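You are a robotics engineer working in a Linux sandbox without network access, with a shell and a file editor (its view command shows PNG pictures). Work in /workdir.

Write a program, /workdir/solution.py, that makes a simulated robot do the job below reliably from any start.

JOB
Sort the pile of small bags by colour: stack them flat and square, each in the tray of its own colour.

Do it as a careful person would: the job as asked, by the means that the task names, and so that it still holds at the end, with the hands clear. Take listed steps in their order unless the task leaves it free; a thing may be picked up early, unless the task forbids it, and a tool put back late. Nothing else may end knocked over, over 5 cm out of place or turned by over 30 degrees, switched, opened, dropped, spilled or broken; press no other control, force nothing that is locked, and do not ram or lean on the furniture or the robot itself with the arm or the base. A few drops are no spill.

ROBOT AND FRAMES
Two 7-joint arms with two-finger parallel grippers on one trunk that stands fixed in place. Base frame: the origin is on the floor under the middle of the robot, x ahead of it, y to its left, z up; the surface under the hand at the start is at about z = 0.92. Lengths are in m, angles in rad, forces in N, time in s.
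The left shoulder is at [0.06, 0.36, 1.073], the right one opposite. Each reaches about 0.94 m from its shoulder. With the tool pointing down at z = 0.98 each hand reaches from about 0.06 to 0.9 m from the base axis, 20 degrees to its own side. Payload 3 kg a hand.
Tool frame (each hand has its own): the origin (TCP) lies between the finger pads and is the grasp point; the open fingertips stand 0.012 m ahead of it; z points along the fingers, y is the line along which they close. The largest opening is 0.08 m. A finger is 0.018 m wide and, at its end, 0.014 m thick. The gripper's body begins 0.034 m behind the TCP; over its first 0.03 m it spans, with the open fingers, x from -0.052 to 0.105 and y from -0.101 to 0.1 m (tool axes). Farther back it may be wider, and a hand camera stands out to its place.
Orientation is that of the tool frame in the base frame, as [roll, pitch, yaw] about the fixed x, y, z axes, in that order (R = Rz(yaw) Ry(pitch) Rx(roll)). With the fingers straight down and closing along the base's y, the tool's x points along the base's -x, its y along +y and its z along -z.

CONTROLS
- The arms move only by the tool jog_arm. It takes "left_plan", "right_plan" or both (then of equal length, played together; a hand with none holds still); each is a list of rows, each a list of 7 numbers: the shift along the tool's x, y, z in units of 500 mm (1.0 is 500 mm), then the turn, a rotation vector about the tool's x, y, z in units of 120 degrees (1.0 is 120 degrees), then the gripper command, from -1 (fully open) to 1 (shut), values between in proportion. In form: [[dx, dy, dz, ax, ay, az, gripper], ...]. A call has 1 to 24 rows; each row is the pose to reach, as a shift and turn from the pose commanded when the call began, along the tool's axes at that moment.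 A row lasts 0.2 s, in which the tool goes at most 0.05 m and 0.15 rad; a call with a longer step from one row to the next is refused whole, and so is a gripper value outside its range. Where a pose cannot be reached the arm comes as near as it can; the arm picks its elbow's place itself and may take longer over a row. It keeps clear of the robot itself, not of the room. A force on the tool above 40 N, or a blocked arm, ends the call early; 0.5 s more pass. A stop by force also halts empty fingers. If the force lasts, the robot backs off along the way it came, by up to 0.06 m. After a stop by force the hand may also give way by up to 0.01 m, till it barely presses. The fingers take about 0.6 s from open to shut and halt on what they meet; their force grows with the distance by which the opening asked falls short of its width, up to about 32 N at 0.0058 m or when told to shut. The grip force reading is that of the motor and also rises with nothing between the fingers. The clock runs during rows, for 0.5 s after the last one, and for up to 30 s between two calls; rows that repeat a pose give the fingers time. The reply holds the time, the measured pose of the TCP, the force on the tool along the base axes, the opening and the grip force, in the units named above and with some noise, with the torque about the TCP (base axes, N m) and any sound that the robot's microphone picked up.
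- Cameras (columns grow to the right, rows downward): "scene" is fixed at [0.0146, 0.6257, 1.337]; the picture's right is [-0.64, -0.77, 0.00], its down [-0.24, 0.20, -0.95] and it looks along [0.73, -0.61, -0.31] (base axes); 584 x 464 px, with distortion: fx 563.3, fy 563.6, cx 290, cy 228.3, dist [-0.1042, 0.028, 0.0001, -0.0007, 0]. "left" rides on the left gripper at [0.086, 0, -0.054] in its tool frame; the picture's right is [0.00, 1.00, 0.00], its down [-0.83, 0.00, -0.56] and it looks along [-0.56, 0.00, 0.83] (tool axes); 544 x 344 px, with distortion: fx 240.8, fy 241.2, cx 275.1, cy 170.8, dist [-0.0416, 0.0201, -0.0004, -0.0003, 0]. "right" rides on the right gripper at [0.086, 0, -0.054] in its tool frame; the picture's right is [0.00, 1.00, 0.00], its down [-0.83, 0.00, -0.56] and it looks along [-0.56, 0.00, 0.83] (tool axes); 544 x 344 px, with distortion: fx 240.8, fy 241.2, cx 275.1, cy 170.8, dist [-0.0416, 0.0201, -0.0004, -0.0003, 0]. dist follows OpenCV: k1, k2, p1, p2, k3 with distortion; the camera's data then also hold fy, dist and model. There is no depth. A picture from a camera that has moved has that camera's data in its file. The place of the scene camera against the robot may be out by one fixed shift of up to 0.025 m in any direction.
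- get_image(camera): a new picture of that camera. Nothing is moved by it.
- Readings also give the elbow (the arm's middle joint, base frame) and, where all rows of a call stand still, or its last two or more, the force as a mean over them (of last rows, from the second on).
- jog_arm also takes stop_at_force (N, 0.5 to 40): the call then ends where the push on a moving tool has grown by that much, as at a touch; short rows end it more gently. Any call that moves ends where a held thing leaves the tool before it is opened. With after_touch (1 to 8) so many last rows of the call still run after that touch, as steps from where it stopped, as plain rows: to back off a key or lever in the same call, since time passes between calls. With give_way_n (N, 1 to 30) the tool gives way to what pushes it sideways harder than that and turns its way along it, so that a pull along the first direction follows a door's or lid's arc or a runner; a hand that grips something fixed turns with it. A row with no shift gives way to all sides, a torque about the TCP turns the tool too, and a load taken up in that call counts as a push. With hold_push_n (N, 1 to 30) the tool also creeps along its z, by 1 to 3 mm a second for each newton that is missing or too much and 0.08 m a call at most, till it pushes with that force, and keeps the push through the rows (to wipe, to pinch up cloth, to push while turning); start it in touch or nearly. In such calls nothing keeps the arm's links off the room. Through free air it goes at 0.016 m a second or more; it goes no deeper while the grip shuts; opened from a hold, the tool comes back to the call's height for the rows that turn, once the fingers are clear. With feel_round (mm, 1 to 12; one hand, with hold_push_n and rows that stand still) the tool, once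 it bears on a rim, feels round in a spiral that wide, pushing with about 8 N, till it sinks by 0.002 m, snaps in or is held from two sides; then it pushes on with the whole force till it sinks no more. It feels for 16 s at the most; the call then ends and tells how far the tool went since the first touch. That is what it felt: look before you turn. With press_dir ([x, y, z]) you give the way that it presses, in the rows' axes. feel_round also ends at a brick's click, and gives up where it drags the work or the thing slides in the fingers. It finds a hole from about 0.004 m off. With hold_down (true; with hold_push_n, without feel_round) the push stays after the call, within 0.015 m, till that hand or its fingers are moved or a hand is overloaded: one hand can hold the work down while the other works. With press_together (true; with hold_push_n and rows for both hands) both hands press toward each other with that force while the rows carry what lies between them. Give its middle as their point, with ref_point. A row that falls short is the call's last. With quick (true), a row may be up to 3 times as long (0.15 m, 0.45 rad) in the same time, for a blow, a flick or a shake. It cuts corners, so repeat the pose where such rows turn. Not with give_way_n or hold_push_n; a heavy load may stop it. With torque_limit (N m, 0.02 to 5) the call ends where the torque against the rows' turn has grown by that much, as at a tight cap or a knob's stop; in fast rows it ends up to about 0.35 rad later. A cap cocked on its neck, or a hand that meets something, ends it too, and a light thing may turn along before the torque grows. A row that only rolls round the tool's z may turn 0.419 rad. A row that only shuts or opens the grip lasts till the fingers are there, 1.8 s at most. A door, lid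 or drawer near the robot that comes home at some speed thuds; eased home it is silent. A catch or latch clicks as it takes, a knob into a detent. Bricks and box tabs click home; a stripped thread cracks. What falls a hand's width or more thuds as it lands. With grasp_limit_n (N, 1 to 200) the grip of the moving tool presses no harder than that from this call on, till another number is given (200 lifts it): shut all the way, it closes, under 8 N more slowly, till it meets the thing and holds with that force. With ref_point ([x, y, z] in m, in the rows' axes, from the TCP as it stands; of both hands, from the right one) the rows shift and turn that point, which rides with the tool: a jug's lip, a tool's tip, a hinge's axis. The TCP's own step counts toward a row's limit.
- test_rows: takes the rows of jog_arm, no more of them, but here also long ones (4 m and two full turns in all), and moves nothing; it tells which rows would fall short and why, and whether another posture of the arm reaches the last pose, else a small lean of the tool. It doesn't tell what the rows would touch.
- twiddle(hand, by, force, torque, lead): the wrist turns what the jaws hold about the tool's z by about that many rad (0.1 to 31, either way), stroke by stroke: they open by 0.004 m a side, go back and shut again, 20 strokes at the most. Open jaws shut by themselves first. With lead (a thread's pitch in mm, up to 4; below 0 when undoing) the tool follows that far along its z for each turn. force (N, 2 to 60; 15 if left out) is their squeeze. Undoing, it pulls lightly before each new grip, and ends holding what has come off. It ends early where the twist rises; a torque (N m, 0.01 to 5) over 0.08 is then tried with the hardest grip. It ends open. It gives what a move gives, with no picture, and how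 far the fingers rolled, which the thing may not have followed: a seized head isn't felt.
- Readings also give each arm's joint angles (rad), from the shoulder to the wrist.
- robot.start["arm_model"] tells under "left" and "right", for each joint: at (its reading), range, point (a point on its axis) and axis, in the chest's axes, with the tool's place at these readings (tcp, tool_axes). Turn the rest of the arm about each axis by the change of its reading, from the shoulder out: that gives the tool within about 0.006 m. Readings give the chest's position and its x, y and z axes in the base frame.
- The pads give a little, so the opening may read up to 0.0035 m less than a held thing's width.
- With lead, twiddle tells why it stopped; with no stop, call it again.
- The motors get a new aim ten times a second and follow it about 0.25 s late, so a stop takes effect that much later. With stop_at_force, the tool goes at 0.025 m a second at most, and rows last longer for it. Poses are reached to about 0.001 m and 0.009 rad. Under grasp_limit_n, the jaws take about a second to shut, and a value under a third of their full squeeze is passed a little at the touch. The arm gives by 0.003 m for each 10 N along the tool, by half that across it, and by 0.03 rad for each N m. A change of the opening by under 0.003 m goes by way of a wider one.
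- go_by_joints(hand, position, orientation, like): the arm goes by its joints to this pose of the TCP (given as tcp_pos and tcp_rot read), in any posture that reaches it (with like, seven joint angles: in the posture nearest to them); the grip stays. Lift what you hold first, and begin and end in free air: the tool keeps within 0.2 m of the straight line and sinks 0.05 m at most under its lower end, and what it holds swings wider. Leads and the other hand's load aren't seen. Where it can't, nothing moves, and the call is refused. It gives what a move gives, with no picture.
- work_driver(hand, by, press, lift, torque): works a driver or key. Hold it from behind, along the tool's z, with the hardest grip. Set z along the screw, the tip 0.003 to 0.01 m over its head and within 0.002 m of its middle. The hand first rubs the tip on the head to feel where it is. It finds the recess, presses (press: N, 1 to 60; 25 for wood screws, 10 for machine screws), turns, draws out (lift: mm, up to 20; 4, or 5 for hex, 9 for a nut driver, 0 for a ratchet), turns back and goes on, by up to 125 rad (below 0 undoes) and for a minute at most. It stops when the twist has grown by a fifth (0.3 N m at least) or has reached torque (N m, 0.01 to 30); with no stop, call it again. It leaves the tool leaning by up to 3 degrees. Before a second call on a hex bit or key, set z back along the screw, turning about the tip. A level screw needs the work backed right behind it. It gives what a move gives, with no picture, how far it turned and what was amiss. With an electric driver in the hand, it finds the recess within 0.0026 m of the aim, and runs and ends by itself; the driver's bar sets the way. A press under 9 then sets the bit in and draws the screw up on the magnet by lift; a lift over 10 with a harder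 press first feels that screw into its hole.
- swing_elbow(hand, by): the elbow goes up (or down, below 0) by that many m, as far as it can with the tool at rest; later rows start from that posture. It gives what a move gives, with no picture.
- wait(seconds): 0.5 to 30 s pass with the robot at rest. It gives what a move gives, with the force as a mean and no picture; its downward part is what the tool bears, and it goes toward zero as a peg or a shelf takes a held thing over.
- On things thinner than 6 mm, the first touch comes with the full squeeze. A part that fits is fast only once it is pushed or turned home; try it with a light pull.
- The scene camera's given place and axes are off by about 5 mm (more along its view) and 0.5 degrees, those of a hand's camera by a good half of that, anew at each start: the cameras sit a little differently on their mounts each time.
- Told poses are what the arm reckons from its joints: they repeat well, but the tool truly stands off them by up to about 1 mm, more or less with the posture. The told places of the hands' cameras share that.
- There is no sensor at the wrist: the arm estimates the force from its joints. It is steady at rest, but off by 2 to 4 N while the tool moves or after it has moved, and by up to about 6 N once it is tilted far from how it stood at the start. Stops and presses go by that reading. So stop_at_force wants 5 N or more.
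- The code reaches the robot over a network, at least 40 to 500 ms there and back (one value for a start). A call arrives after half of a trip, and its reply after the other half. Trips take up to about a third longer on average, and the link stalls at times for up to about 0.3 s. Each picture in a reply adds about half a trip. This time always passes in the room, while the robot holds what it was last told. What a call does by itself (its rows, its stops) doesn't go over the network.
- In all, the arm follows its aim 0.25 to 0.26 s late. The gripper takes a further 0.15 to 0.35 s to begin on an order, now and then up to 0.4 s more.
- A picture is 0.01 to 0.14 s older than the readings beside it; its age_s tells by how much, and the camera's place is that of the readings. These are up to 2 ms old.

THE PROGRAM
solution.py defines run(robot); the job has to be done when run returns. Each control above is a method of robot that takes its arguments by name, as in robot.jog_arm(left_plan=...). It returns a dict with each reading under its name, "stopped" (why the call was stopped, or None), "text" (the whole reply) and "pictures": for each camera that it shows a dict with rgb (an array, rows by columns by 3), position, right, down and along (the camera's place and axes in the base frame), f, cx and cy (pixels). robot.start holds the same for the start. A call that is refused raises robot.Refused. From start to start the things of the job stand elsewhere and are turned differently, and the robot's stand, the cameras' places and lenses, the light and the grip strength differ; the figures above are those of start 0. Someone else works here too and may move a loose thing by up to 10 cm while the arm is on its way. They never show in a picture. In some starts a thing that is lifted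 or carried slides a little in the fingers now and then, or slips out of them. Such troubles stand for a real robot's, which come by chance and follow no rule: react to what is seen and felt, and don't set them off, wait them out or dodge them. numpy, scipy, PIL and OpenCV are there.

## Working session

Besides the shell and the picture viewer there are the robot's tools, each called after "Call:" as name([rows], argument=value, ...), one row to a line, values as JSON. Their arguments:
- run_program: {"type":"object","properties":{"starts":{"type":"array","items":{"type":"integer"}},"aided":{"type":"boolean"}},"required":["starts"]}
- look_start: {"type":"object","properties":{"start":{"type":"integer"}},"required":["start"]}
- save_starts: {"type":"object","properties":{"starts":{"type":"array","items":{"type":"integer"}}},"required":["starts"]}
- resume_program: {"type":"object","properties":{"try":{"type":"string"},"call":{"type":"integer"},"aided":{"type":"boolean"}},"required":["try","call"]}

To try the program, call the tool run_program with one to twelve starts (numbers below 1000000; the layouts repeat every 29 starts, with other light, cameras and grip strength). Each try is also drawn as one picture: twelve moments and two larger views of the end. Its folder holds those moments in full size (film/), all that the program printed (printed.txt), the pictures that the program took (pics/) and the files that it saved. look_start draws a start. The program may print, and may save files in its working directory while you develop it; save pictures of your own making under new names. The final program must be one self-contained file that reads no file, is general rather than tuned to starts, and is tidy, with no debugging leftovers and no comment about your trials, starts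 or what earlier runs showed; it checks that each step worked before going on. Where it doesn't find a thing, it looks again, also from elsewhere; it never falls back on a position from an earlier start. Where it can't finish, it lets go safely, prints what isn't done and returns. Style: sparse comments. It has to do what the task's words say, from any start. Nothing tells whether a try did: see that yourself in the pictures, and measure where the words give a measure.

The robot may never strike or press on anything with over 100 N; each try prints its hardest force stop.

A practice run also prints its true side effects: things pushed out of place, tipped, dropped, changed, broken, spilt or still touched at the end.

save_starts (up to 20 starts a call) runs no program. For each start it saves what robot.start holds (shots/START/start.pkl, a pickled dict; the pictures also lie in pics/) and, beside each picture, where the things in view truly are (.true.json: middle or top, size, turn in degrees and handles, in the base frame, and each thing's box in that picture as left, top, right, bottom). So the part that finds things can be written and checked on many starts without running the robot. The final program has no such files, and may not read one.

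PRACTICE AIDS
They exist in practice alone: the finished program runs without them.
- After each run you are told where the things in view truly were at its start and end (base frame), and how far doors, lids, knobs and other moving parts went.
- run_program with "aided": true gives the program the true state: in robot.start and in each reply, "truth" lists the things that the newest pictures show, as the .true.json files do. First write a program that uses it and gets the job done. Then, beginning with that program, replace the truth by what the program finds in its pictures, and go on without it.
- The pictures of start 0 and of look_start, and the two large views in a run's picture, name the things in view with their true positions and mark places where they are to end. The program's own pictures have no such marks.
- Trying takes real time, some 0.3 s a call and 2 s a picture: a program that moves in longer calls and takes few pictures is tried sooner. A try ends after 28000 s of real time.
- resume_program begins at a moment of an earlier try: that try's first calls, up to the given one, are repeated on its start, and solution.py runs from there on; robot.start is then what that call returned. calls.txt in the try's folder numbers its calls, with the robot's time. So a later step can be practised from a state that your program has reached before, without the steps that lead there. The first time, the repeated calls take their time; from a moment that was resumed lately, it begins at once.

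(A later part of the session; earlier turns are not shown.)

Call:
run_program(starts=[29,43,47,54,34,56,52,39], aided=true)

```text
start 29: the program ran to its end; ended at 470 s after 192 calls; force stops 0; side effects: none; picture: runs/018_start29/film.png
truly, at the start (base frame, m): small blue bag middle [0.587, 0.222, 0.951], its own corners [[0.458, 0.253, 0.95], [0.512, 0.113, 0.95], [0.698, 0.185, 0.95], [0.645, 0.325, 0.95]], 100% lying open; small blue bag middle [0.583, 0.231, 0.957], its own corners [[0.454, 0.264, 0.957], [0.506, 0.123, 0.956], [0.693, 0.192, 0.956], [0.642, 0.333, 0.956]], 100% lying open; small blue bag middle [0.586, 0.219, 0.959], its own corners [[0.46, 0.26, 0.959], [0.502, 0.116, 0.958], [0.694, 0.172, 0.958], [0.652, 0.316, 0.958]], 100% lying open; small blue bag middle [0.588, 0.221, 0.967], its own corners [[0.461, 0.26, 0.967], [0.506, 0.117, 0.966], [0.697, 0.176, 0.966], [0.652, 0.32, 0.966]], 100% lying open; small red bag middle [0.58, 0.233, 0.953], its own corners [[0.449, 0.257, 0.952], [0.511, 0.12, 0.952], [0.693, 0.202, 0.952], [0.632, 0.339, 0.952]], 100% lying open; small red bag middle [0.585, 0.231, 0.961], its own corners [[0.456, 0.264, 0.961], [0.508, 0.123, 0.96], [0.696, 0.192, 0.96], [0.644, 0.333, 0.96]], 100% lying open; small red bag middle [0.583, 0.233, 0.965], its own corners [[0.455, 0.267, 0.964], [0.506, 0.126, 0.965], [0.694, 0.193, 0.964], [0.643, 0.334, 0.964]], 100% lying open; small red bag middle [0.586, 0.22, 0.971], its own corners [[0.46, 0.262, 0.971], [0.501, 0.118, 0.971], [0.694, 0.172, 0.97], [0.653, 0.316, 0.97]], 100% lying open; small green bag middle [0.584, 0.222, 0.955], its own corners [[0.453, 0.245, 0.954], [0.515, 0.108, 0.954], [0.697, 0.191, 0.954], [0.635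, 0.328, 0.954]], 100% lying open; small green bag middle [0.588, 0.22, 0.963], its own corners [[0.457, 0.243, 0.963], [0.52, 0.106, 0.962], [0.702, 0.19, 0.962], [0.639, 0.326, 0.962]], 100% lying open; small green bag middle [0.587, 0.231, 0.969], its own corners [[0.461, 0.273, 0.969], [0.503, 0.129, 0.969], [0.695, 0.185, 0.968], [0.653, 0.329, 0.968]], 100% lying open; blue tray middle [0.827, 0.076, 0.928], turned -90.0 degrees; red tray middle [0.827, -0.111, 0.928], turned -90.0 degrees; green tray middle [0.827, 0.263, 0.928], turned -90.0 degrees; flask cup middle [0.7, -0.28, 1.152], turned -70.0 degrees; vacuum flask middle [0.7, -0.28, 1.046], turned -70.0 degrees
truly, at the end (base frame, m): small blue bag middle [0.837, 0.078, 0.931], its own corners [[0.727, 0.152, 0.931], [0.728, 0.002, 0.931], [0.928, 0.003, 0.931], [0.927, 0.153, 0.931]], 100% lying open; small blue bag middle [0.836, 0.076, 0.929], its own corners [[0.726, 0.151, 0.929], [0.726, 0.001, 0.929], [0.926, 0.001, 0.929], [0.926, 0.151, 0.929]], 100% lying open; small blue bag middle [0.839, 0.077, 0.927], its own corners [[0.73, 0.153, 0.927], [0.729, 0.003, 0.927], [0.929, 0.002, 0.927], [0.93, 0.152, 0.927]], 100% lying open; small blue bag middle [0.836, 0.078, 0.925], its own corners [[0.726, 0.153, 0.925], [0.726, 0.003, 0.925], [0.926, 0.003, 0.925], [0.926, 0.153, 0.925]], 100% lying open; small red bag middle [0.836, -0.111, 0.931], its own corners [[0.727, -0.035, 0.931], [0.726, -0.185, 0.931], [0.926, -0.187, 0.931], [0.927, -0.037, 0.931]], 100% lying open; small red bag middle [0.836, -0.111, 0.929], its own corners [[0.726, -0.037, 0.929], [0.727, -0.186, 0.929], [0.927, -0.185, 0.929], [0.926, -0.035, 0.929]], 100% lying open; small red bag middle [0.836, -0.111, 0.927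], its own corners [[0.726, -0.037, 0.927], [0.727, -0.187, 0.927], [0.927, -0.185, 0.927], [0.926, -0.036, 0.927]], 100% lying open; small red bag middle [0.837, -0.111, 0.925], its own corners [[0.729, -0.034, 0.925], [0.726, -0.184, 0.925], [0.926, -0.188, 0.925], [0.929, -0.038, 0.925]], 100% lying open; small green bag middle [0.836, 0.262, 0.929], its own corners [[0.728, 0.339, 0.929], [0.725, 0.189, 0.929], [0.925, 0.186, 0.929], [0.928, 0.336, 0.929]], 100% lying open; small green bag middle [0.836, 0.262, 0.927], its own corners [[0.728, 0.338, 0.927], [0.726, 0.188, 0.927], [0.926, 0.186, 0.927], [0.928, 0.336, 0.927]], 100% lying open; small green bag middle [0.835, 0.262, 0.925], its own corners [[0.726, 0.338, 0.925], [0.725, 0.188, 0.925], [0.925, 0.186, 0.925], [0.926, 0.336, 0.925]], 100% lying open; blue tray middle [0.827, 0.076, 0.928], turned -90.0 degrees; red tray middle [0.827, -0.111, 0.928], turned -90.0 degrees; green tray middle [0.827, 0.263, 0.928], turned -90.0 degrees; red memory card middle [0.564, 0.455, 0.944], turned -90.0 degrees; flask cup middle [0.7, -0.28, 1.152], turned -70.0 degrees
truly, parts that move: stationery drawer slides from 0 (shut) to 250 (open) mm: 0 at the start, 0 to 0 on the way, 0 at the end

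start 43: the program ran to its end; ended at 457 s after 198 calls; force stops 0; side effects: none; picture: runs/018_start43/film.png
truly, at the start (base frame, m): small blue bag middle [0.578, 0.276, 0.951], its own corners [[0.484, 0.369, 0.95], [0.457, 0.221, 0.95], [0.654, 0.186, 0.95], [0.681, 0.333, 0.95]], 100% lying open; small blue bag middle [0.579, 0.286, 0.957], its own corners [[0.486, 0.38, 0.957], [0.457, 0.233, 0.956], [0.653, 0.194, 0.956], [0.682, 0.342, 0.956]], 100% lying open; small blue bag middle [0.576, 0.273, 0.959], its own corners [[0.489, 0.374, 0.959], [0.451, 0.229, 0.958], [0.644, 0.177, 0.958], [0.683, 0.322, 0.958]], 100% lying open; small blue bag middle [0.579, 0.274, 0.967], its own corners [[0.49, 0.373, 0.967], [0.454, 0.228, 0.966], [0.648, 0.179, 0.966], [0.685, 0.325, 0.966]], 100% lying open; small red bag middle [0.578, 0.289, 0.953], its own corners [[0.478, 0.377, 0.952], [0.46, 0.228, 0.952], [0.659, 0.203, 0.952], [0.677, 0.352, 0.952]], 100% lying open; small red bag middle [0.581, 0.284, 0.961], its own corners [[0.489, 0.379, 0.961], [0.459, 0.232, 0.96], [0.656, 0.193, 0.96], [0.685, 0.34, 0.96]], 100% lying open; small red bag middle [0.581, 0.287, 0.965], its own corners [[0.489, 0.382, 0.964], [0.459, 0.235, 0.965], [0.655, 0.195, 0.964], [0.685, 0.342, 0.964]], 100% lying open; small red bag middle [0.576, 0.274, 0.971], its own corners [[0.491, 0.375, 0.971], [0.451, 0.231, 0.971], [0.643, 0.177, 0.97], [0.683, 0.322, 0.97]], 100% lying open; small green bag middle [0.575, 0.277, 0.955], its own corners [[0.476, 0.365, 0.954], [0.458, 0.216, 0.954], [0.656, 0.192, 0.954], [0.674, 0.341, 0.954]], 100% lying open; small green bag middle [0.578, 0.274, 0.963], its own corners [[0.478, 0.36, 0.963], [0.461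, 0.211, 0.962], [0.66, 0.189, 0.962], [0.677, 0.338, 0.962]], 100% lying open; small green bag middle [0.583, 0.283, 0.969], its own corners [[0.496, 0.384, 0.969], [0.458, 0.239, 0.969], [0.651, 0.188, 0.968], [0.69, 0.332, 0.968]], 100% lying open; blue tray middle [0.827, 0.126, 0.928], turned -90.0 degrees; red tray middle [0.838, -0.068, 0.928], turned -90.0 degrees; green tray middle [0.827, 0.313, 0.928], turned -90.0 degrees; flask cup middle [0.7, -0.23, 1.152], turned -70.0 degrees; vacuum flask middle [0.7, -0.23, 1.046], turned -70.0 degrees
truly, at the end (base frame, m): small blue bag middle [0.836, 0.127, 0.931], its own corners [[0.726, 0.201, 0.931], [0.727, 0.051, 0.931], [0.927, 0.053, 0.931], [0.926, 0.203, 0.931]], 100% lying open; small blue bag middle [0.834, 0.126, 0.929], its own corners [[0.725, 0.201, 0.929], [0.725, 0.051, 0.929], [0.925, 0.051, 0.929], [0.925, 0.201, 0.929]], 100% lying open; small blue bag middle [0.835, 0.128, 0.927], its own corners [[0.725, 0.202, 0.927], [0.726, 0.052, 0.927], [0.926, 0.054, 0.927], [0.925, 0.204, 0.927]], 100% lying open; small blue bag middle [0.834, 0.127, 0.925], its own corners [[0.724, 0.201, 0.925], [0.725, 0.051, 0.925], [0.925, 0.052, 0.925], [0.924, 0.202, 0.925]], 100% lying open; small red bag middle [0.846, -0.069, 0.931], its own corners [[0.737, 0.006, 0.931], [0.736, -0.144, 0.931], [0.936, -0.144, 0.931], [0.937, 0.006, 0.931]], 100% lying open; small red bag middle [0.847, -0.068, 0.927], its own corners [[0.737, 0.006, 0.927], [0.739, -0.144, 0.927], [0.939, -0.142, 0.927], [0.937, 0.008, 0.927]], 100% lying open; small red bag middle [0.847, -0.068, 0.925], its own corners [[0.738, 0.007, 0.925], [0.737, -0.143, 0.925], [0.937, -0.143, 0.925], [0.938, 0.007, 0.925]], 100% lying open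; small green bag middle [0.835, 0.313, 0.929], its own corners [[0.725, 0.388, 0.929], [0.725, 0.238, 0.929], [0.925, 0.238, 0.929], [0.925, 0.388, 0.929]], 100% lying open; small green bag middle [0.835, 0.313, 0.927], its own corners [[0.725, 0.387, 0.927], [0.726, 0.238, 0.927], [0.926, 0.239, 0.927], [0.925, 0.389, 0.927]], 100% lying open; small green bag middle [0.835, 0.313, 0.925], its own corners [[0.726, 0.389, 0.925], [0.725, 0.239, 0.925], [0.925, 0.237, 0.925], [0.926, 0.387, 0.925]], 100% lying open; blue tray middle [0.827, 0.126, 0.928], turned -90.0 degrees; red tray middle [0.838, -0.068, 0.928], turned -90.0 degrees; green tray middle [0.827, 0.313, 0.928], turned -90.0 degrees; red memory card middle [0.564, 0.505, 0.944], turned -90.0 degrees; orange battery middle [0.614, 0.505, 0.952], turned -90.0 degrees; blue parts block middle [0.59, 0.505, 0.93], turned -90.0 degrees

start 47: the program ran to its end; ended at 472 s after 196 calls; force stops 0; side effects: none; picture: runs/018_start47/film.png
truly, at the start (base frame, m): small blue bag middle [0.548, 0.22, 0.951], its own corners [[0.468, 0.325, 0.95], [0.421, 0.183, 0.95], [0.611, 0.12, 0.95], [0.658, 0.263, 0.95]], 100% lying open; small blue bag middle [0.55, 0.23, 0.957], its own corners [[0.472, 0.336, 0.957], [0.422, 0.195, 0.956], [0.611, 0.129, 0.956], [0.661, 0.271, 0.956]], 100% lying open; small blue bag middle [0.545, 0.218, 0.959], its own corners [[0.474, 0.329, 0.959], [0.415, 0.191, 0.958], [0.6, 0.113, 0.958], [0.658, 0.252, 0.958]], 100% lying open; small blue bag middle [0.548, 0.218, 0.967], its own corners [[0.475, 0.329, 0.967], [0.419, 0.19, 0.966], [0.604, 0.115, 0.966], [0.66, 0.254, 0.966]], 100% lying open; small red bag middle [0.55, 0.233, 0.953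], its own corners [[0.463, 0.334, 0.952], [0.425, 0.189, 0.952], [0.618, 0.137, 0.952], [0.657, 0.282, 0.952]], 100% lying open; small red bag middle [0.552, 0.228, 0.961], its own corners [[0.474, 0.335, 0.961], [0.424, 0.193, 0.96], [0.613, 0.128, 0.96], [0.663, 0.269, 0.96]], 100% lying open; small red bag middle [0.552, 0.231, 0.965], its own corners [[0.474, 0.338, 0.964], [0.424, 0.196, 0.965], [0.613, 0.13, 0.964], [0.663, 0.271, 0.964]], 100% lying open; small red bag middle [0.546, 0.218, 0.971], its own corners [[0.475, 0.331, 0.971], [0.415, 0.193, 0.971], [0.599, 0.114, 0.97], [0.659, 0.251, 0.97]], 100% lying open; small green bag middle [0.546, 0.222, 0.955], its own corners [[0.459, 0.322, 0.954], [0.421, 0.177, 0.954], [0.614, 0.126, 0.954], [0.652, 0.271, 0.954]], 100% lying open; small green bag middle [0.548, 0.218, 0.963], its own corners [[0.461, 0.318, 0.963], [0.423, 0.172, 0.962], [0.617, 0.123, 0.962], [0.654, 0.268, 0.962]], 100% lying open; small green bag middle [0.554, 0.227, 0.969], its own corners [[0.482, 0.339, 0.969], [0.424, 0.201, 0.969], [0.608, 0.123, 0.968], [0.666, 0.261, 0.968]], 100% lying open; blue tray middle [0.827, 0.126, 0.928], turned -90.0 degrees; red tray middle [0.828, -0.074, 0.928], turned -91.0 degrees; green tray middle [0.827, 0.313, 0.928], turned -90.0 degrees; flask cup middle [0.7, -0.23, 1.152], turned -70.0 degrees; vacuum flask middle [0.7, -0.23, 1.046], turned -70.0 degrees
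truly, at the end (base frame, m): small blue bag middle [0.839, 0.128, 0.931], its own corners [[0.73, 0.204, 0.931], [0.729, 0.054, 0.931], [0.929, 0.052, 0.931], [0.93, 0.202, 0.931]], 100% lying open; small blue bag middle [0.835, 0.126, 0.929], its own corners [[0.725, 0.201, 0.929], [0.725, 0.051, 0.929], [0.925, 0.051, 0.929], [0.925, 0.201, 0.929]], 100% lying open; small blue bag middle [0.836, 0.126, 0.927], its own corners [[0.727, 0.202, 0.927], [0.725, 0.052, 0.927], [0.925, 0.05, 0.927], [0.927, 0.2, 0.927]], 100% lying open; small blue bag middle [0.834, 0.126, 0.925], its own corners [[0.725, 0.201, 0.925], [0.725, 0.051, 0.925], [0.925, 0.051, 0.925], [0.925, 0.201, 0.925]], 100% lying open; small red bag middle [0.838, -0.075, 0.931], its own corners [[0.73, 0.002, 0.931], [0.727, -0.148, 0.931], [0.927, -0.151, 0.931], [0.93, -0.001, 0.931]], 100% lying open; small red bag middle [0.839, -0.074, 0.929], its own corners [[0.73, 0.002, 0.929], [0.729, -0.148, 0.929], [0.929, -0.15, 0.929], [0.93, 0.0, 0.929]], 100% lying open; small red bag middle [0.839, -0.074, 0.927], its own corners [[0.73, 0.002, 0.927], [0.728, -0.148, 0.927], [0.928, -0.15, 0.927], [0.93, 0.0, 0.927]], 100% lying open; small red bag middle [0.84, -0.075, 0.925], its own corners [[0.732, 0.002, 0.925], [0.729, -0.148, 0.925], [0.929, -0.151, 0.925], [0.932, -0.002, 0.925]], 100% lying open; small green bag middle [0.835, 0.312, 0.929], its own corners [[0.726, 0.388, 0.929], [0.725, 0.238, 0.929], [0.925, 0.237, 0.929], [0.926, 0.387, 0.929]], 100% lying open; small green bag middle [0.835, 0.313, 0.927], its own corners [[0.726, 0.388, 0.927], [0.726, 0.238, 0.927], [0.926, 0.238, 0.927], [0.926, 0.388, 0.927]], 100% lying open; small green bag middle [0.834, 0.313, 0.925], its own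 corners [[0.725, 0.388, 0.925], [0.725, 0.238, 0.925], [0.925, 0.238, 0.925], [0.925, 0.388, 0.925]], 100% lying open; blue tray middle [0.827, 0.126, 0.928], turned -90.0 degrees; red tray middle [0.828, -0.074, 0.928], turned -91.0 degrees; green tray middle [0.827, 0.313, 0.928], turned -90.0 degrees; red memory card middle [0.564, 0.505, 0.944], turned -90.0 degrees; orange battery middle [0.614, 0.505, 0.952], turned -90.0 degrees

start 54: the program ran to its end; ended at 470 s after 192 calls; force stops 0; side effects: none; picture: runs/018_start54/film.png
truly, at the start (base frame, m): small blue bag middle [0.54, 0.025, 0.957], its own corners [[0.407, 0.023, 0.957], [0.494, -0.1, 0.956], [0.657, 0.016, 0.956], [0.57, 0.138, 0.956]], 100% lying open; small blue bag middle [0.546, 0.014, 0.959], its own corners [[0.414, 0.02, 0.959], [0.492, -0.108, 0.958], [0.663, -0.003, 0.958], [0.584, 0.125, 0.958]], 100% lying open; small blue bag middle [0.548, 0.016, 0.967], its own corners [[0.415, 0.021, 0.967], [0.496, -0.106, 0.966], [0.664, 0.002, 0.966], [0.584, 0.128, 0.966]], 100% lying open; small red bag middle [0.536, 0.026, 0.953], its own corners [[0.404, 0.014, 0.952], [0.5, -0.101, 0.952], [0.654, 0.026, 0.952], [0.559, 0.141, 0.952]], 100% lying open; small red bag middle [0.542, 0.025, 0.961], its own corners [[0.409, 0.023, 0.961], [0.496, -0.099, 0.96], [0.659, 0.016, 0.96], [0.573, 0.139, 0.96]], 100% lying open; small red bag middle [0.54, 0.027, 0.965], its own corners [[0.407, 0.025, 0.964], [0.493, -0.097, 0.965], [0.657, 0.017, 0.964], [0.571, 0.14, 0.964]], 100% lying open; small red bag middle [0.546, 0.014, 0.971], its own corners [[0.414, 0.022, 0.971], [0.491, -0.106, 0.971], [0.662, -0.003, 0.97], [0.585, 0.125, 0.97]], 100%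 lying open; small green bag middle [0.543, 0.016, 0.955], its own corners [[0.411, 0.004, 0.954], [0.507, -0.112, 0.954], [0.661, 0.016, 0.954], [0.565, 0.132, 0.954]], 100% lying open; small green bag middle [0.548, 0.016, 0.963], its own corners [[0.416, 0.003, 0.963], [0.512, -0.112, 0.962], [0.665, 0.016, 0.962], [0.569, 0.131, 0.962]], 100% lying open; small green bag middle [0.544, 0.026, 0.969], its own corners [[0.411, 0.033, 0.969], [0.489, -0.095, 0.969], [0.66, 0.009, 0.968], [0.582, 0.137, 0.968]], 100% lying open; blue tray middle [0.827, 0.026, 0.928], turned -90.0 degrees; red tray middle [0.826, -0.171, 0.928], turned -91.0 degrees; green tray middle [0.827, 0.213, 0.928], turned -90.0 degrees; flask cup middle [0.7, -0.33, 1.152], turned -70.0 degrees; vacuum flask middle [0.7, -0.33, 1.046], turned -70.0 degrees; red memory card middle [0.564, 0.405, 0.944], turned -90.0 degrees
truly, at the end (base frame, m): small blue bag middle [0.837, 0.028, 0.931], its own corners [[0.727, 0.102, 0.931], [0.729, -0.048, 0.931], [0.929, -0.046, 0.931], [0.927, 0.104, 0.931]], 100% lying open; small blue bag middle [0.838, 0.027, 0.929], its own corners [[0.729, 0.102, 0.929], [0.729, -0.048, 0.929], [0.929, -0.047, 0.929], [0.929, 0.103, 0.929]], 100% lying open; small blue bag middle [0.838, 0.028, 0.927], its own corners [[0.727, 0.102, 0.927], [0.729, -0.048, 0.927], [0.929, -0.045, 0.927], [0.927, 0.105, 0.927]], 100% lying open; small blue bag middle [0.836, 0.03, 0.925], its own corners [[0.725, 0.102, 0.925], [0.729, -0.048, 0.925], [0.929, -0.043, 0.925], [0.925, 0.106, 0.925]], 100% lying open; small red bag middle [0.835, -0.171, 0.931], its own corners [[0.727, -0.094, 0.931], [0.724, -0.244, 0.931], [0.924, -0.248, 0.931], [0.927, -0.099, 0.931]], 100%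 lying open; small red bag middle [0.836, -0.172, 0.929], its own corners [[0.729, -0.094, 0.929], [0.724, -0.243, 0.929], [0.924, -0.249, 0.929], [0.929, -0.099, 0.929]], 100% lying open; small red bag middle [0.836, -0.171, 0.927], its own corners [[0.727, -0.095, 0.927], [0.726, -0.244, 0.927], [0.926, -0.247, 0.927], [0.927, -0.097, 0.927]], 100% lying open; small red bag middle [0.836, -0.17, 0.925], its own corners [[0.728, -0.094, 0.925], [0.725, -0.244, 0.925], [0.925, -0.247, 0.925], [0.927, -0.097, 0.925]], 100% lying open; small green bag middle [0.84, 0.214, 0.929], its own corners [[0.731, 0.289, 0.929], [0.731, 0.139, 0.929], [0.93, 0.139, 0.929], [0.931, 0.289, 0.929]], 100% lying open; small green bag middle [0.839, 0.214, 0.927], its own corners [[0.73, 0.29, 0.927], [0.729, 0.14, 0.927], [0.929, 0.139, 0.927], [0.93, 0.288, 0.927]], 100% lying open; small green bag middle [0.839, 0.216, 0.925], its own corners [[0.728, 0.288, 0.925], [0.731, 0.138, 0.925], [0.931, 0.142, 0.925], [0.928, 0.292, 0.925]], 100% lying open; blue tray middle [0.827, 0.026, 0.928], turned -90.0 degrees; red tray middle [0.826, -0.171, 0.928], turned -91.0 degrees; green tray middle [0.827, 0.213, 0.928], turned -90.0 degrees; flask cup middle [0.7, -0.33, 1.152], turned -70.0 degrees; red memory card middle [0.564, 0.405, 0.944], turned -90.0 degrees

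start 34: the program ran to its end; ended at 432 s after 186 calls; force stops 0; side effects: none; picture: runs/018_start34/film.png
truly, at the start (base frame, m): small blue bag middle [0.562, 0.003, 0.951], its own corners [[0.429, -0.004, 0.95], [0.52, -0.123, 0.95], [0.679, -0.002, 0.95], [0.588, 0.117, 0.95]], 100% lying open; small blue bag middle [0.555, 0.01, 0.957], its own corners [[0.422, 0.005, 0.957], [0.512, -0.115, 0.956], [0.672, 0.003, 0.956], [0.583, 0.124, 0.956]], 100% lying open; small blue bag middle [0.562, -0.001, 0.959], its own corners [[0.429, 0.003, 0.959], [0.51, -0.123, 0.958], [0.679, -0.015, 0.958], [0.598, 0.111, 0.958]], 100% lying open; small blue bag middle [0.563, 0.002, 0.967], its own corners [[0.431, 0.004, 0.967], [0.514, -0.121, 0.966], [0.68, -0.01, 0.966], [0.597, 0.114, 0.966]], 100% lying open; small red bag middle [0.552, 0.011, 0.953], its own corners [[0.42, -0.003, 0.952], [0.517, -0.117, 0.952], [0.669, 0.013, 0.952], [0.572, 0.127, 0.952]], 100% lying open; small red bag middle [0.557, 0.011, 0.961], its own corners [[0.425, 0.006, 0.961], [0.514, -0.114, 0.96], [0.675, 0.004, 0.96], [0.586, 0.125, 0.96]], 100% lying open; small red bag middle [0.555, 0.012, 0.965], its own corners [[0.423, 0.008, 0.964], [0.511, -0.113, 0.965], [0.673, 0.005, 0.964], [0.584, 0.126, 0.964]], 100% lying open; small red bag middle [0.562, 0.0, 0.971], its own corners [[0.429, 0.005, 0.971], [0.509, -0.122, 0.971], [0.678, -0.016, 0.97], [0.598, 0.111, 0.97]], 100% lying open; small green bag middle [0.559, 0.001, 0.955], its own corners [[0.427, -0.013, 0.954], [0.525, -0.127, 0.954], [0.676, 0.004, 0.954], [0.578, 0.117, 0.954]], 100% lying open; small green bag middle [0.563, 0.001, 0.963], its own corners [[0.432, -0.014,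 0.963], [0.53, -0.127, 0.962], [0.681, 0.004, 0.962], [0.582, 0.117, 0.962]], 100% lying open; small green bag middle [0.559, 0.011, 0.969], its own corners [[0.426, 0.015, 0.969], [0.507, -0.111, 0.969], [0.676, -0.003, 0.968], [0.595, 0.123, 0.968]], 100% lying open; blue tray middle [0.827, 0.026, 0.928], turned -90.0 degrees; red tray middle [0.827, -0.161, 0.928], turned -90.0 degrees; green tray middle [0.827, 0.213, 0.928], turned -90.0 degrees; flask cup middle [0.7, -0.33, 1.152], turned -70.0 degrees; vacuum flask middle [0.7, -0.33, 1.046], turned -70.0 degrees
truly, at the end (base frame, m): small blue bag middle [0.841, 0.027, 0.931], its own corners [[0.731, 0.101, 0.931], [0.732, -0.049, 0.931], [0.932, -0.047, 0.931], [0.931, 0.103, 0.931]], 100% lying open; small blue bag middle [0.837, 0.029, 0.929], its own corners [[0.726, 0.102, 0.929], [0.729, -0.048, 0.929], [0.929, -0.045, 0.929], [0.926, 0.105, 0.929]], 100% lying open; small blue bag middle [0.837, 0.028, 0.927], its own corners [[0.728, 0.103, 0.927], [0.728, -0.047, 0.927], [0.928, -0.047, 0.927], [0.928, 0.103, 0.927]], 100% lying open; small blue bag middle [0.837, 0.029, 0.925], its own corners [[0.727, 0.104, 0.925], [0.727, -0.046, 0.925], [0.927, -0.046, 0.925], [0.927, 0.104, 0.925]], 100% lying open; small red bag middle [0.836, -0.16, 0.931], its own corners [[0.727, -0.084, 0.931], [0.725, -0.234, 0.931], [0.925, -0.237, 0.931], [0.927, -0.087, 0.931]], 100% lying open; small red bag middle [0.835, -0.161, 0.929], its own corners [[0.726, -0.086, 0.929], [0.726, -0.236, 0.929], [0.926, -0.236, 0.929], [0.926, -0.086, 0.929]], 100% lying open; small red bag middle [0.837, -0.162, 0.927], its own corners [[0.729, -0.084, 0.927], [0.726, -0.234, 0.927], [0.925, -0.239, 0.927], [0.929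, -0.089, 0.927]], 100% lying open; small red bag middle [0.837, -0.16, 0.925], its own corners [[0.727, -0.085, 0.925], [0.727, -0.235, 0.925], [0.927, -0.235, 0.925], [0.927, -0.085, 0.925]], 100% lying open; small green bag middle [0.839, 0.214, 0.929], its own corners [[0.729, 0.288, 0.929], [0.73, 0.138, 0.929], [0.93, 0.14, 0.929], [0.928, 0.29, 0.929]], 100% lying open; small green bag middle [0.84, 0.216, 0.927], its own corners [[0.729, 0.289, 0.927], [0.732, 0.139, 0.927], [0.932, 0.142, 0.927], [0.929, 0.292, 0.927]], 100% lying open; small green bag middle [0.837, 0.215, 0.925], its own corners [[0.726, 0.288, 0.925], [0.729, 0.138, 0.925], [0.929, 0.142, 0.925], [0.926, 0.292, 0.925]], 100% lying open; blue tray middle [0.827, 0.026, 0.928], turned -90.0 degrees; red tray middle [0.827, -0.161, 0.928], turned -90.0 degrees; green tray middle [0.827, 0.213, 0.928], turned -90.0 degrees; flask cup middle [0.7, -0.33, 1.152], turned -70.0 degrees; red memory card middle [0.564, 0.405, 0.944], turned -90.0 degrees
truly, parts that move: cleaning drawer slides from 0 (shut) to 250 (open) mm: 0 at the start, 0 to 0 on the way, 0 at the end

start 56: the program ran to its end; ended at 437 s after 191 calls; force stops 0; side effects: none; picture: runs/018_start56/film.png
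truly, at the start (base frame, m): small blue bag middle [0.52, 0.117, 0.951], its own corners [[0.465, 0.238, 0.95], [0.387, 0.11, 0.95], [0.558, 0.006, 0.95], [0.636, 0.134, 0.95]], 100% lying open; small blue bag middle [0.524, 0.126, 0.957], its own corners [[0.471, 0.248, 0.957], [0.391, 0.121, 0.956], [0.561, 0.015, 0.956], [0.64, 0.141, 0.956]], 100% lying open; small blue bag middle [0.516, 0.116, 0.959], its own corners [[0.472, 0.241, 0.959], [0.384, 0.119, 0.958], [0.546, 0.002, 0.958], [0.634, 0.123, 0.958]], 100% lying open; small blue bag middle [0.519, 0.116, 0.967], its own corners [[0.473, 0.24, 0.967], [0.387, 0.117, 0.966], [0.551, 0.002, 0.966], [0.637, 0.125, 0.966]], 100% lying open; small red bag middle [0.524, 0.13, 0.953], its own corners [[0.463, 0.247, 0.952], [0.392, 0.115, 0.952], [0.569, 0.021, 0.952], [0.639, 0.153, 0.952]], 100% lying open; small red bag middle [0.526, 0.124, 0.961], its own corners [[0.473, 0.246, 0.961], [0.393, 0.119, 0.96], [0.562, 0.013, 0.96], [0.642, 0.14, 0.96]], 100% lying open; small red bag middle [0.526, 0.127, 0.965], its own corners [[0.474, 0.249, 0.964], [0.393, 0.122, 0.965], [0.562, 0.015, 0.964], [0.643, 0.141, 0.964]], 100% lying open; small red bag middle [0.517, 0.116, 0.971], its own corners [[0.473, 0.242, 0.971], [0.384, 0.121, 0.971], [0.545, 0.002, 0.97], [0.634, 0.123, 0.97]], 100% lying open; small green bag middle [0.517, 0.12, 0.955], its own corners [[0.456, 0.237, 0.954], [0.386, 0.104, 0.954], [0.563, 0.011, 0.954], [0.632, 0.144, 0.954]], 100% lying open; small green bag middle [0.519, 0.115, 0.963], its own corners [[0.456, 0.232, 0.963], [0.387, 0.099, 0.962], [0.564, 0.007, 0.962], [0.634, 0.14, 0.962]], 100% lying open; small green bag middle [0.527, 0.123, 0.969], its own corners [[0.482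, 0.248, 0.969], [0.394, 0.127, 0.969], [0.556, 0.009, 0.968], [0.644, 0.13, 0.968]], 100% lying open; blue tray middle [0.777, 0.026, 0.928], turned -90.0 degrees; red tray middle [0.777, -0.161, 0.928], turned -90.0 degrees; green tray middle [0.777, 0.213, 0.928], turned -90.0 degrees; flask cup middle [0.65, -0.33, 1.152], turned -70.0 degrees; orange battery middle [0.564, 0.405, 0.952], turned -90.0 degrees
truly, at the end (base frame, m): small blue bag middle [0.786, 0.025, 0.931], its own corners [[0.676, 0.099, 0.931], [0.677, -0.051, 0.931], [0.877, -0.049, 0.931], [0.876, 0.101, 0.931]], 100% lying open; small blue bag middle [0.785, 0.026, 0.929], its own corners [[0.676, 0.102, 0.929], [0.675, -0.048, 0.929], [0.875, -0.049, 0.929], [0.876, 0.101, 0.929]], 100% lying open; small blue bag middle [0.785, 0.024, 0.927], its own corners [[0.676, 0.099, 0.927], [0.676, -0.051, 0.927], [0.876, -0.051, 0.927], [0.876, 0.099, 0.927]], 100% lying open; small blue bag middle [0.785, 0.024, 0.925], its own corners [[0.676, 0.099, 0.925], [0.676, -0.051, 0.925], [0.876, -0.05, 0.925], [0.876, 0.1, 0.925]], 100% lying open; small red bag middle [0.785, -0.16, 0.931], its own corners [[0.675, -0.086, 0.931], [0.676, -0.236, 0.931], [0.876, -0.234, 0.931], [0.875, -0.084, 0.931]], 100% lying open; small red bag middle [0.786, -0.161, 0.929], its own corners [[0.677, -0.086, 0.929], [0.677, -0.236, 0.929], [0.877, -0.236, 0.929], [0.877, -0.086, 0.929]], 100% lying open; small red bag middle [0.786, -0.162, 0.927], its own corners [[0.677, -0.086, 0.927], [0.676, -0.236, 0.927], [0.876, -0.237, 0.927], [0.877, -0.087, 0.927]], 100% lying open; small red bag middle [0.79, -0.161, 0.925], its own corners [[0.68, -0.086, 0.925], [0.681, -0.236, 0.925], [0.881, -0.235, 0.925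], [0.88, -0.085, 0.925]], 100% lying open; small green bag middle [0.785, 0.213, 0.929], its own corners [[0.676, 0.288, 0.929], [0.676, 0.138, 0.929], [0.876, 0.138, 0.929], [0.876, 0.288, 0.929]], 100% lying open; small green bag middle [0.787, 0.212, 0.927], its own corners [[0.677, 0.287, 0.927], [0.678, 0.137, 0.927], [0.878, 0.138, 0.927], [0.877, 0.288, 0.927]], 100% lying open; small green bag middle [0.787, 0.211, 0.925], its own corners [[0.677, 0.286, 0.925], [0.678, 0.136, 0.925], [0.878, 0.137, 0.925], [0.877, 0.287, 0.925]], 100% lying open; blue tray middle [0.777, 0.026, 0.928], turned -90.0 degrees; red tray middle [0.777, -0.161, 0.928], turned -90.0 degrees; green tray middle [0.777, 0.213, 0.928], turned -90.0 degrees; flask cup middle [0.65, -0.33, 1.152], turned -70.0 degrees; red memory card middle [0.514, 0.405, 0.944], turned -90.0 degrees

start 52: the program ran to its end; ended at 464 s after 197 calls; force stops 0; side effects: none; picture: runs/018_start52/film.png
truly, at the start (base frame, m): small blue bag middle [0.551, 0.177, 0.957], its own corners [[0.418, 0.176, 0.957], [0.505, 0.053, 0.956], [0.668, 0.168, 0.956], [0.582, 0.291, 0.956]], 100% lying open; small blue bag middle [0.558, 0.166, 0.959], its own corners [[0.425, 0.173, 0.959], [0.503, 0.045, 0.958], [0.674, 0.15, 0.958], [0.596, 0.278, 0.958]], 100% lying open; small blue bag middle [0.559, 0.169, 0.967], its own corners [[0.426, 0.174, 0.967], [0.507, 0.047, 0.966], [0.676, 0.154, 0.966], [0.595, 0.281, 0.966]], 100% lying open; small red bag middle [0.548, 0.179, 0.953], its own corners [[0.416, 0.167, 0.952], [0.511, 0.051, 0.952], [0.665, 0.178, 0.952], [0.57, 0.294, 0.952]], 100% lying open; small red bag middle [0.551, 0.18, 0.965], its own corners [[0.419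, 0.178, 0.964], [0.504, 0.055, 0.965], [0.668, 0.17, 0.964], [0.583, 0.293, 0.964]], 100% lying open; small red bag middle [0.557, 0.167, 0.971], its own corners [[0.425, 0.175, 0.971], [0.502, 0.047, 0.971], [0.674, 0.149, 0.97], [0.597, 0.278, 0.97]], 100% lying open; small green bag middle [0.555, 0.169, 0.955], its own corners [[0.422, 0.157, 0.954], [0.518, 0.041, 0.954], [0.672, 0.169, 0.954], [0.577, 0.284, 0.954]], 100% lying open; small green bag middle [0.559, 0.168, 0.963], its own corners [[0.427, 0.156, 0.963], [0.523, 0.041, 0.962], [0.677, 0.169, 0.962], [0.581, 0.284, 0.962]], 100% lying open; small green bag middle [0.555, 0.179, 0.969], its own corners [[0.423, 0.186, 0.969], [0.501, 0.058, 0.969], [0.671, 0.162, 0.968], [0.593, 0.29, 0.968]], 100% lying open; blue tray middle [0.827, 0.126, 0.928], turned -90.0 degrees; red tray middle [0.827, -0.061, 0.928], turned -90.0 degrees; green tray middle [0.827, 0.313, 0.928], turned -90.0 degrees; flask cup middle [0.7, -0.23, 1.152], turned -70.0 degrees; vacuum flask middle [0.7, -0.23, 1.046], turned -70.0 degrees; red memory card middle [0.564, 0.505, 0.944], turned -90.0 degrees; orange battery middle [0.614, 0.505, 0.952], turned -90.0 degrees
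truly, at the end (base frame, m): small blue bag middle [0.838, 0.126, 0.931], its own corners [[0.728, 0.201, 0.931], [0.728, 0.051, 0.931], [0.928, 0.051, 0.931], [0.928, 0.201, 0.931]], 100% lying open; small blue bag middle [0.836, 0.126, 0.929], its own corners [[0.726, 0.201, 0.929], [0.727, 0.051, 0.929], [0.927, 0.051, 0.929], [0.926, 0.201, 0.929]], 100% lying open; small blue bag middle [0.836, 0.125, 0.927], its own corners [[0.728, 0.201, 0.927], [0.725, 0.052, 0.927], [0.925, 0.048, 0.927], [0.928, 0.198, 0.927]], 100% lying open; small blue bag middle [0.838, 0.129, 0.925], its own corners [[0.726, 0.201, 0.925], [0.73, 0.051, 0.925], [0.93, 0.057, 0.925], [0.926, 0.206, 0.925]], 100% lying open; small red bag middle [0.838, -0.062, 0.931], its own corners [[0.728, 0.012, 0.931], [0.73, -0.138, 0.931], [0.93, -0.136, 0.931], [0.928, 0.014, 0.931]], 100% lying open; small red bag middle [0.834, -0.061, 0.929], its own corners [[0.725, 0.015, 0.929], [0.725, -0.135, 0.929], [0.925, -0.136, 0.929], [0.925, 0.014, 0.929]], 100% lying open; small red bag middle [0.836, -0.06, 0.927], its own corners [[0.727, 0.015, 0.927], [0.726, -0.135, 0.927], [0.926, -0.135, 0.927], [0.927, 0.015, 0.927]], 100% lying open; small red bag middle [0.837, -0.061, 0.925], its own corners [[0.727, 0.014, 0.925], [0.728, -0.136, 0.925], [0.928, -0.136, 0.925], [0.927, 0.014, 0.925]], 100% lying open; small green bag middle [0.837, 0.315, 0.929], its own corners [[0.727, 0.389, 0.929], [0.729, 0.239, 0.929], [0.929, 0.241, 0.929], [0.927, 0.391, 0.929]], 100% lying open; small green bag middle [0.836, 0.312, 0.927], its own corners [[0.727, 0.388, 0.927], [0.726, 0.238, 0.927], [0.926, 0.237, 0.927], [0.927, 0.387, 0.927]], 100% lying open; small green bag middle [0.837, 0.312, 0.925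], its own corners [[0.728, 0.387, 0.925], [0.727, 0.237, 0.925], [0.927, 0.237, 0.925], [0.928, 0.387, 0.925]], 100% lying open; blue tray middle [0.827, 0.126, 0.928], turned -90.0 degrees; red tray middle [0.827, -0.061, 0.928], turned -90.0 degrees; green tray middle [0.827, 0.313, 0.928], turned -90.0 degrees; red memory card middle [0.564, 0.505, 0.944], turned -90.0 degrees; orange battery middle [0.614, 0.505, 0.952], turned -90.0 degrees

start 39: the program ran to its end; ended at 704 s after 355 calls; force stops 1, the hardest at 40 N; side effects: none; picture: runs/018_start39/film.png
truly, at the start (base frame, m): small blue bag middle [0.56, -0.038, 0.951], its own corners [[0.473, 0.062, 0.95], [0.435, -0.083, 0.95], [0.629, -0.133, 0.95], [0.667, 0.012, 0.95]], 100% lying open; small blue bag middle [0.562, -0.028, 0.957], its own corners [[0.477, 0.074, 0.957], [0.436, -0.071, 0.956], [0.629, -0.125, 0.956], [0.669, 0.02, 0.956]], 100% lying open; small blue bag middle [0.558, -0.04, 0.959], its own corners [[0.479, 0.067, 0.959], [0.43, -0.075, 0.958], [0.618, -0.141, 0.958], [0.668, 0.001, 0.958]], 100% lying open; small blue bag middle [0.561, -0.04, 0.967], its own corners [[0.48, 0.066, 0.967], [0.433, -0.076, 0.966], [0.623, -0.139, 0.966], [0.67, 0.003, 0.966]], 100% lying open; small red bag middle [0.561, -0.025, 0.953], its own corners [[0.469, 0.071, 0.952], [0.439, -0.076, 0.952], [0.635, -0.116, 0.952], [0.665, 0.031, 0.952]], 100% lying open; small red bag middle [0.564, -0.029, 0.961], its own corners [[0.479, 0.072, 0.961], [0.438, -0.072, 0.96], [0.631, -0.126, 0.96], [0.671, 0.018, 0.96]], 100% lying open; small red bag middle [0.564, -0.027, 0.965], its own corners [[0.479, 0.075, 0.964], [0.438, -0.069, 0.965], [0.63, -0.124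, 0.964], [0.671, 0.02, 0.964]], 100% lying open; small red bag middle [0.558, -0.04, 0.971], its own corners [[0.481, 0.068, 0.971], [0.429, -0.073, 0.971], [0.617, -0.141, 0.97], [0.669, 0.0, 0.97]], 100% lying open; small green bag middle [0.558, -0.036, 0.955], its own corners [[0.465, 0.059, 0.954], [0.436, -0.089, 0.954], [0.632, -0.128, 0.954], [0.661, 0.02, 0.954]], 100% lying open; small green bag middle [0.56, -0.04, 0.963], its own corners [[0.467, 0.054, 0.963], [0.438, -0.093, 0.962], [0.635, -0.131, 0.962], [0.663, 0.016, 0.962]], 100% lying open; small green bag middle [0.565, -0.03, 0.969], its own corners [[0.487, 0.077, 0.969], [0.437, -0.065, 0.969], [0.626, -0.131, 0.968], [0.676, 0.01, 0.968]], 100% lying open; blue tray middle [0.827, -0.074, 0.928], turned -90.0 degrees; red tray middle [0.827, -0.261, 0.928], turned -90.0 degrees; green tray middle [0.827, 0.113, 0.928], turned -90.0 degrees; flask cup middle [0.7, -0.43, 1.152], turned -70.0 degrees; vacuum flask middle [0.7, -0.43, 1.046], turned -70.0 degrees
truly, at the end (base frame, m): small blue bag middle [0.464, 0.047, 0.935], its own corners [[0.387, 0.153, 0.921], [0.338, 0.011, 0.921], [0.52, -0.05, 0.966], [0.573, 0.089, 0.947]], 100% lying open; small blue bag middle [0.836, -0.074, 0.929], its own corners [[0.727, 0.002, 0.929], [0.726, -0.148, 0.929], [0.926, -0.15, 0.929], [0.927, -0.001, 0.929]], 100% lying open; small blue bag middle [0.837, -0.075, 0.927], its own corners [[0.727, 0.0, 0.927], [0.727, -0.15, 0.927], [0.927, -0.149, 0.927], [0.927, 0.001, 0.927]], 100% lying open; small blue bag middle [0.835, -0.074, 0.925], its own corners [[0.725, 0.001, 0.925], [0.725, -0.149, 0.925], [0.925, -0.149, 0.925], [0.925, 0.001, 0.925]], 100% lying open; small red bag middle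 [0.844, -0.263, 0.931], its own corners [[0.736, -0.186, 0.931], [0.733, -0.336, 0.931], [0.933, -0.34, 0.931], [0.936, -0.19, 0.931]], 100% lying open; small red bag middle [0.835, -0.261, 0.929], its own corners [[0.725, -0.188, 0.929], [0.727, -0.338, 0.929], [0.927, -0.335, 0.929], [0.925, -0.185, 0.929]], 100% lying open; small red bag middle [0.837, -0.26, 0.927], its own corners [[0.727, -0.187, 0.927], [0.729, -0.337, 0.927], [0.929, -0.334, 0.927], [0.927, -0.184, 0.927]], 100% lying open; small red bag middle [0.836, -0.262, 0.925], its own corners [[0.727, -0.186, 0.925], [0.726, -0.336, 0.925], [0.926, -0.337, 0.925], [0.927, -0.187, 0.925]], 100% lying open; small green bag middle [0.836, 0.113, 0.929], its own corners [[0.727, 0.189, 0.929], [0.726, 0.039, 0.929], [0.926, 0.038, 0.929], [0.927, 0.188, 0.929]], 100% lying open; small green bag middle [0.834, 0.114, 0.927], its own corners [[0.724, 0.189, 0.927], [0.724, 0.039, 0.927], [0.924, 0.039, 0.927], [0.924, 0.189, 0.927]], 100% lying open; blue tray middle [0.827, -0.074, 0.928], turned -90.0 degrees; red tray middle [0.827, -0.261, 0.928], turned -90.0 degrees; green tray middle [0.827, 0.113, 0.928], turned -90.0 degrees; flask cup middle [0.7, -0.43, 1.152], turned -70.0 degrees; grey lid middle [0.56, 0.395, 0.931], turned -90.0 degrees; vacuum flask middle [0.7, -0.43, 1.046], turned -70.0 degrees
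Not done: the top bag could not be gripped
```

```bash
cd /workdir && cp solution.py sol_v18_dev.py && cp main.py main_v18.py && for s in 29 43 47 54 34 56 52 39; do echo "--- $s: $(grep -cE 'slide press' runs/018_start$s/log.txt) slides"; grep -E "TROUBLE|SHORT|REFUSED|MOVED|TEXT|left over|WRONG" runs/018_start$s/log.txt | cut -c1-230 | head -12; grep FINAL runs/018_start$s/log.txt | sed -E 's/ open 1.00//g; s/ \[/[/g; s/ -[0-9.]+\]/]/g' | cut -c1-200; done
```

```text
--- 29: 14 slides
left over []
left over []
FINAL red r[-0.5 -0.0] -0.6 top 0.931 | r[-0.5 0.2] 0.4 top 0.929 | r[-0.5 -0.3] 0.4 top 0.927 | r[0.5 0.0] -1.1 top 0.925
FINAL green g[-0.5 -0.5] -0.9 top 0.929 | g[0.0 -1.0] -0.6 top 0.927 | g[-1.5 -1.0] -0.6 top 0.925
FINAL blue b[0.5 1.5] 0.3 top 0.931 | b[-1.0 -0.0] 0.0 top 0.929 | b[2.5 1.5] -0.3 top 0.927 | b[-1.0 2.0] 0.0 top 0.925
--- 43: 17 slides
left over []
left over []
FINAL red r[-1.5 -1.0] 0.0 top 0.931 | r[1.5 -2.0] 0.6 top 0.929 | r[0.0 0.0] 0.6 top 0.927 | r[-0.5 0.0] 0.0 top 0.925
FINAL green g[-2.0 -0.0] 0.0 top 0.929 | g[-1.5 0.3] 0.4 top 0.927 | g[-1.5 -0.0] -0.6 top 0.925
FINAL blue b[-0.5 1.0] 0.6 top 0.931 | b[-2.0 -0.0] 0.0 top 0.929 | b[-1.5 2.0] 0.6 top 0.927 | b[-2.5 0.5] 0.3 top 0.925
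--- 47: 18 slides
left over []
left over []
FINAL red r[0.5 -0.5] 0.1 top 0.931 | r[1.5 0.0] 0.4 top 0.929 | r[1.0 0.0] 0.4 top 0.927 | r[2.5 -0.7] -0.0 top 0.925
FINAL green g[-1.5 -0.5] -0.3 top 0.929 | g[-1.0 -0.0] 0.0 top 0.927 | g[-2.0 -0.0] 0.0 top 0.925
FINAL blue b[2.5 2.0] -0.6 top 0.931 | b[-2.0 -0.0] 0.0 top 0.929 | b[-1.0 -0.0] -0.6 top 0.927 | b[-2.0 -0.0] 0.0 top 0.925
--- 54: 18 slides
left over []
left over []
FINAL red r[-0.5 -0.3] -0.3 top 0.931 | r[0.5 -0.2] -0.6 top 0.929 | r[0.5 0.3] 0.3 top 0.927 | r[0.2 0.5] 0.1 top 0.925
FINAL green g[3.8 1.0] 0.0 top 0.929 | g[2.5 1.3] -0.4 top 0.927 | g[2.5 2.0] 1.1 top 0.925
FINAL blue b[1.0 2.0] 0.6 top 0.931 | b[2.0 1.5] 0.3 top 0.929 | b[1.0 2.5] 0.9 top 0.927 | b[0.0 3.2] 1.3 top 0.925
--- 34: 16 slides
left over []
left over []
FINAL red r[-1.0 0.5] -0.9 top 0.931 | r[-1.0 0.0] 0.0 top 0.929 | r[0.3 -0.5] -1.4 top 0.927 | r[0.0 1.0] 0.0 top 0.925
FINAL green g[2.3 1.0] 0.6 top 0.929 | g[3.5 2.5] 0.9 top 0.927 | g[0.5 2.0] 1.1 top 0.925
FINAL blue b[4.5 1.0] 0.6 top 0.931 | b[0.5 2.5] 0.9 top 0.929 | b[1.0 2.0] 0.0 top 0.927 | b[0.0 3.0] 0.0 top 0.925
--- 56: 16 slides
left over []
left over []
FINAL red r[-1.5 1.0] 0.6 top 0.931 | r[-0.0 0.0] 0.0 top 0.929 | r[-0.5 -0.5] -0.3 top 0.927 | r[3.5 0.5] 0.3 top 0.925
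FINAL green g[-1.0 0.0] 0.0 top 0.929 | g[0.5 -0.5] 0.3 top 0.927 | g[0.5 -1.5] 0.3 top 0.925
FINAL blue b[-0.5 -1.0] 0.6 top 0.931 | b[-1.5 0.5] -0.3 top 0.929 | b[-1.0 -2.0] 0.0 top 0.927 | b[-1.0 -1.5] 0.3 top 0.925
--- 52: 17 slides
left over []
left over []
FINAL red r[2.0 -1.0] 0.6 top 0.931 | r[-2.0 0.5] -0.3 top 0.929 | r[-0.5 1.0] 0.0 top 0.927 | r[0.5 0.0] 0.0 top 0.925
FINAL green g[1.0 2.0] 0.6 top 0.929 | g[-0.5 -0.5] -0.3 top 0.927 | g[0.5 -1.0] 0.0 top 0.925
FINAL blue b[1.0 0.0] 0.0 top 0.931 | b[-0.5 -0.0] 0.0 top 0.929 | b[-0.5 -1.3] -1.0 top 0.927 | b[1.0 2.8] 1.6 top 0.925
--- 39: 43 slides
!! SHORT 140 stopped in row 8 (right hand): the held thing left the tool; the commanded pose is now the measured one ["right joints allow a turn about the tool's z of: [2.793, -3.142]", 'stopped in row 8 (right hand): the held thi
!! SHORT 146 stopped in row 10 (right hand): the held thing left the tool; the commanded pose is now the measured one ["right joints allow a turn about the tool's z of: [2.793, -2.967]", 'stopped in row 10 (right hand): the held t
!! SHORT 184 stopped in row 10 (right hand): the held thing left the tool; the commanded pose is now the measured one ["right joints allow a turn about the tool's z of: [2.967, -3.491]", 'stopped in row 10 (right hand): the held t
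!! SHORT 192 stopped in row 9 (right hand): the held thing left the tool; the commanded pose is now the measured one ["right joints allow a turn about the tool's z of: [2.793, -3.491]", 'stopped in row 9 (right hand): the held thi
!! SHORT 201 stopped in row 20 (right hand): the held thing left the tool; the commanded pose is now the measured one ["right joints allow a turn about the tool's z of: [2.793, -3.491]", 'stopped in row 20 (right hand): the held t
TROUBLE the top bag would not slide off the others
!! SHORT 212 stopped in row 6 (right hand): the held thing left the tool; the commanded pose is now the measured one ["right joints allow a turn about the tool's z of: [2.793, -3.491]", 'stopped in row 6 (right hand): the held thi
!! SHORT 218 stopped in row 8 (right hand): the held thing left the tool; the commanded pose is now the measured one ["right joints allow a turn about the tool's z of: [2.793, -3.491]", 'stopped in row 8 (right hand): the held thi
!! SHORT 224 stopped in row 10 (right hand): the held thing left the tool; the commanded pose is now the measured one ["right joints allow a turn about the tool's z of: [2.793, -3.491]", 'stopped in row 10 (right hand): the held t
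!! SHORT 230 stopped in row 10 (right hand): the held thing left the tool; the commanded pose is now the measured one ["right joints allow a turn about the tool's z of: [2.793, -3.491]", 'stopped in row 10 (right hand): the held t
!! SHORT 246 stopped in row 4 (right hand): the held thing left the tool; the commanded pose is now the measured one ["right joints allow a turn about the tool's z of: [2.793, -3.491]", 'stopped in row 4 (right hand): the held thi
!! SHORT 252 stopped in row 10 (right hand): the held thing left the tool; the commanded pose is now the measured one ["right joints allow a turn about the tool's z of: [2.793, -3.491]", 'stopped in row 10 (right hand): the held t
```

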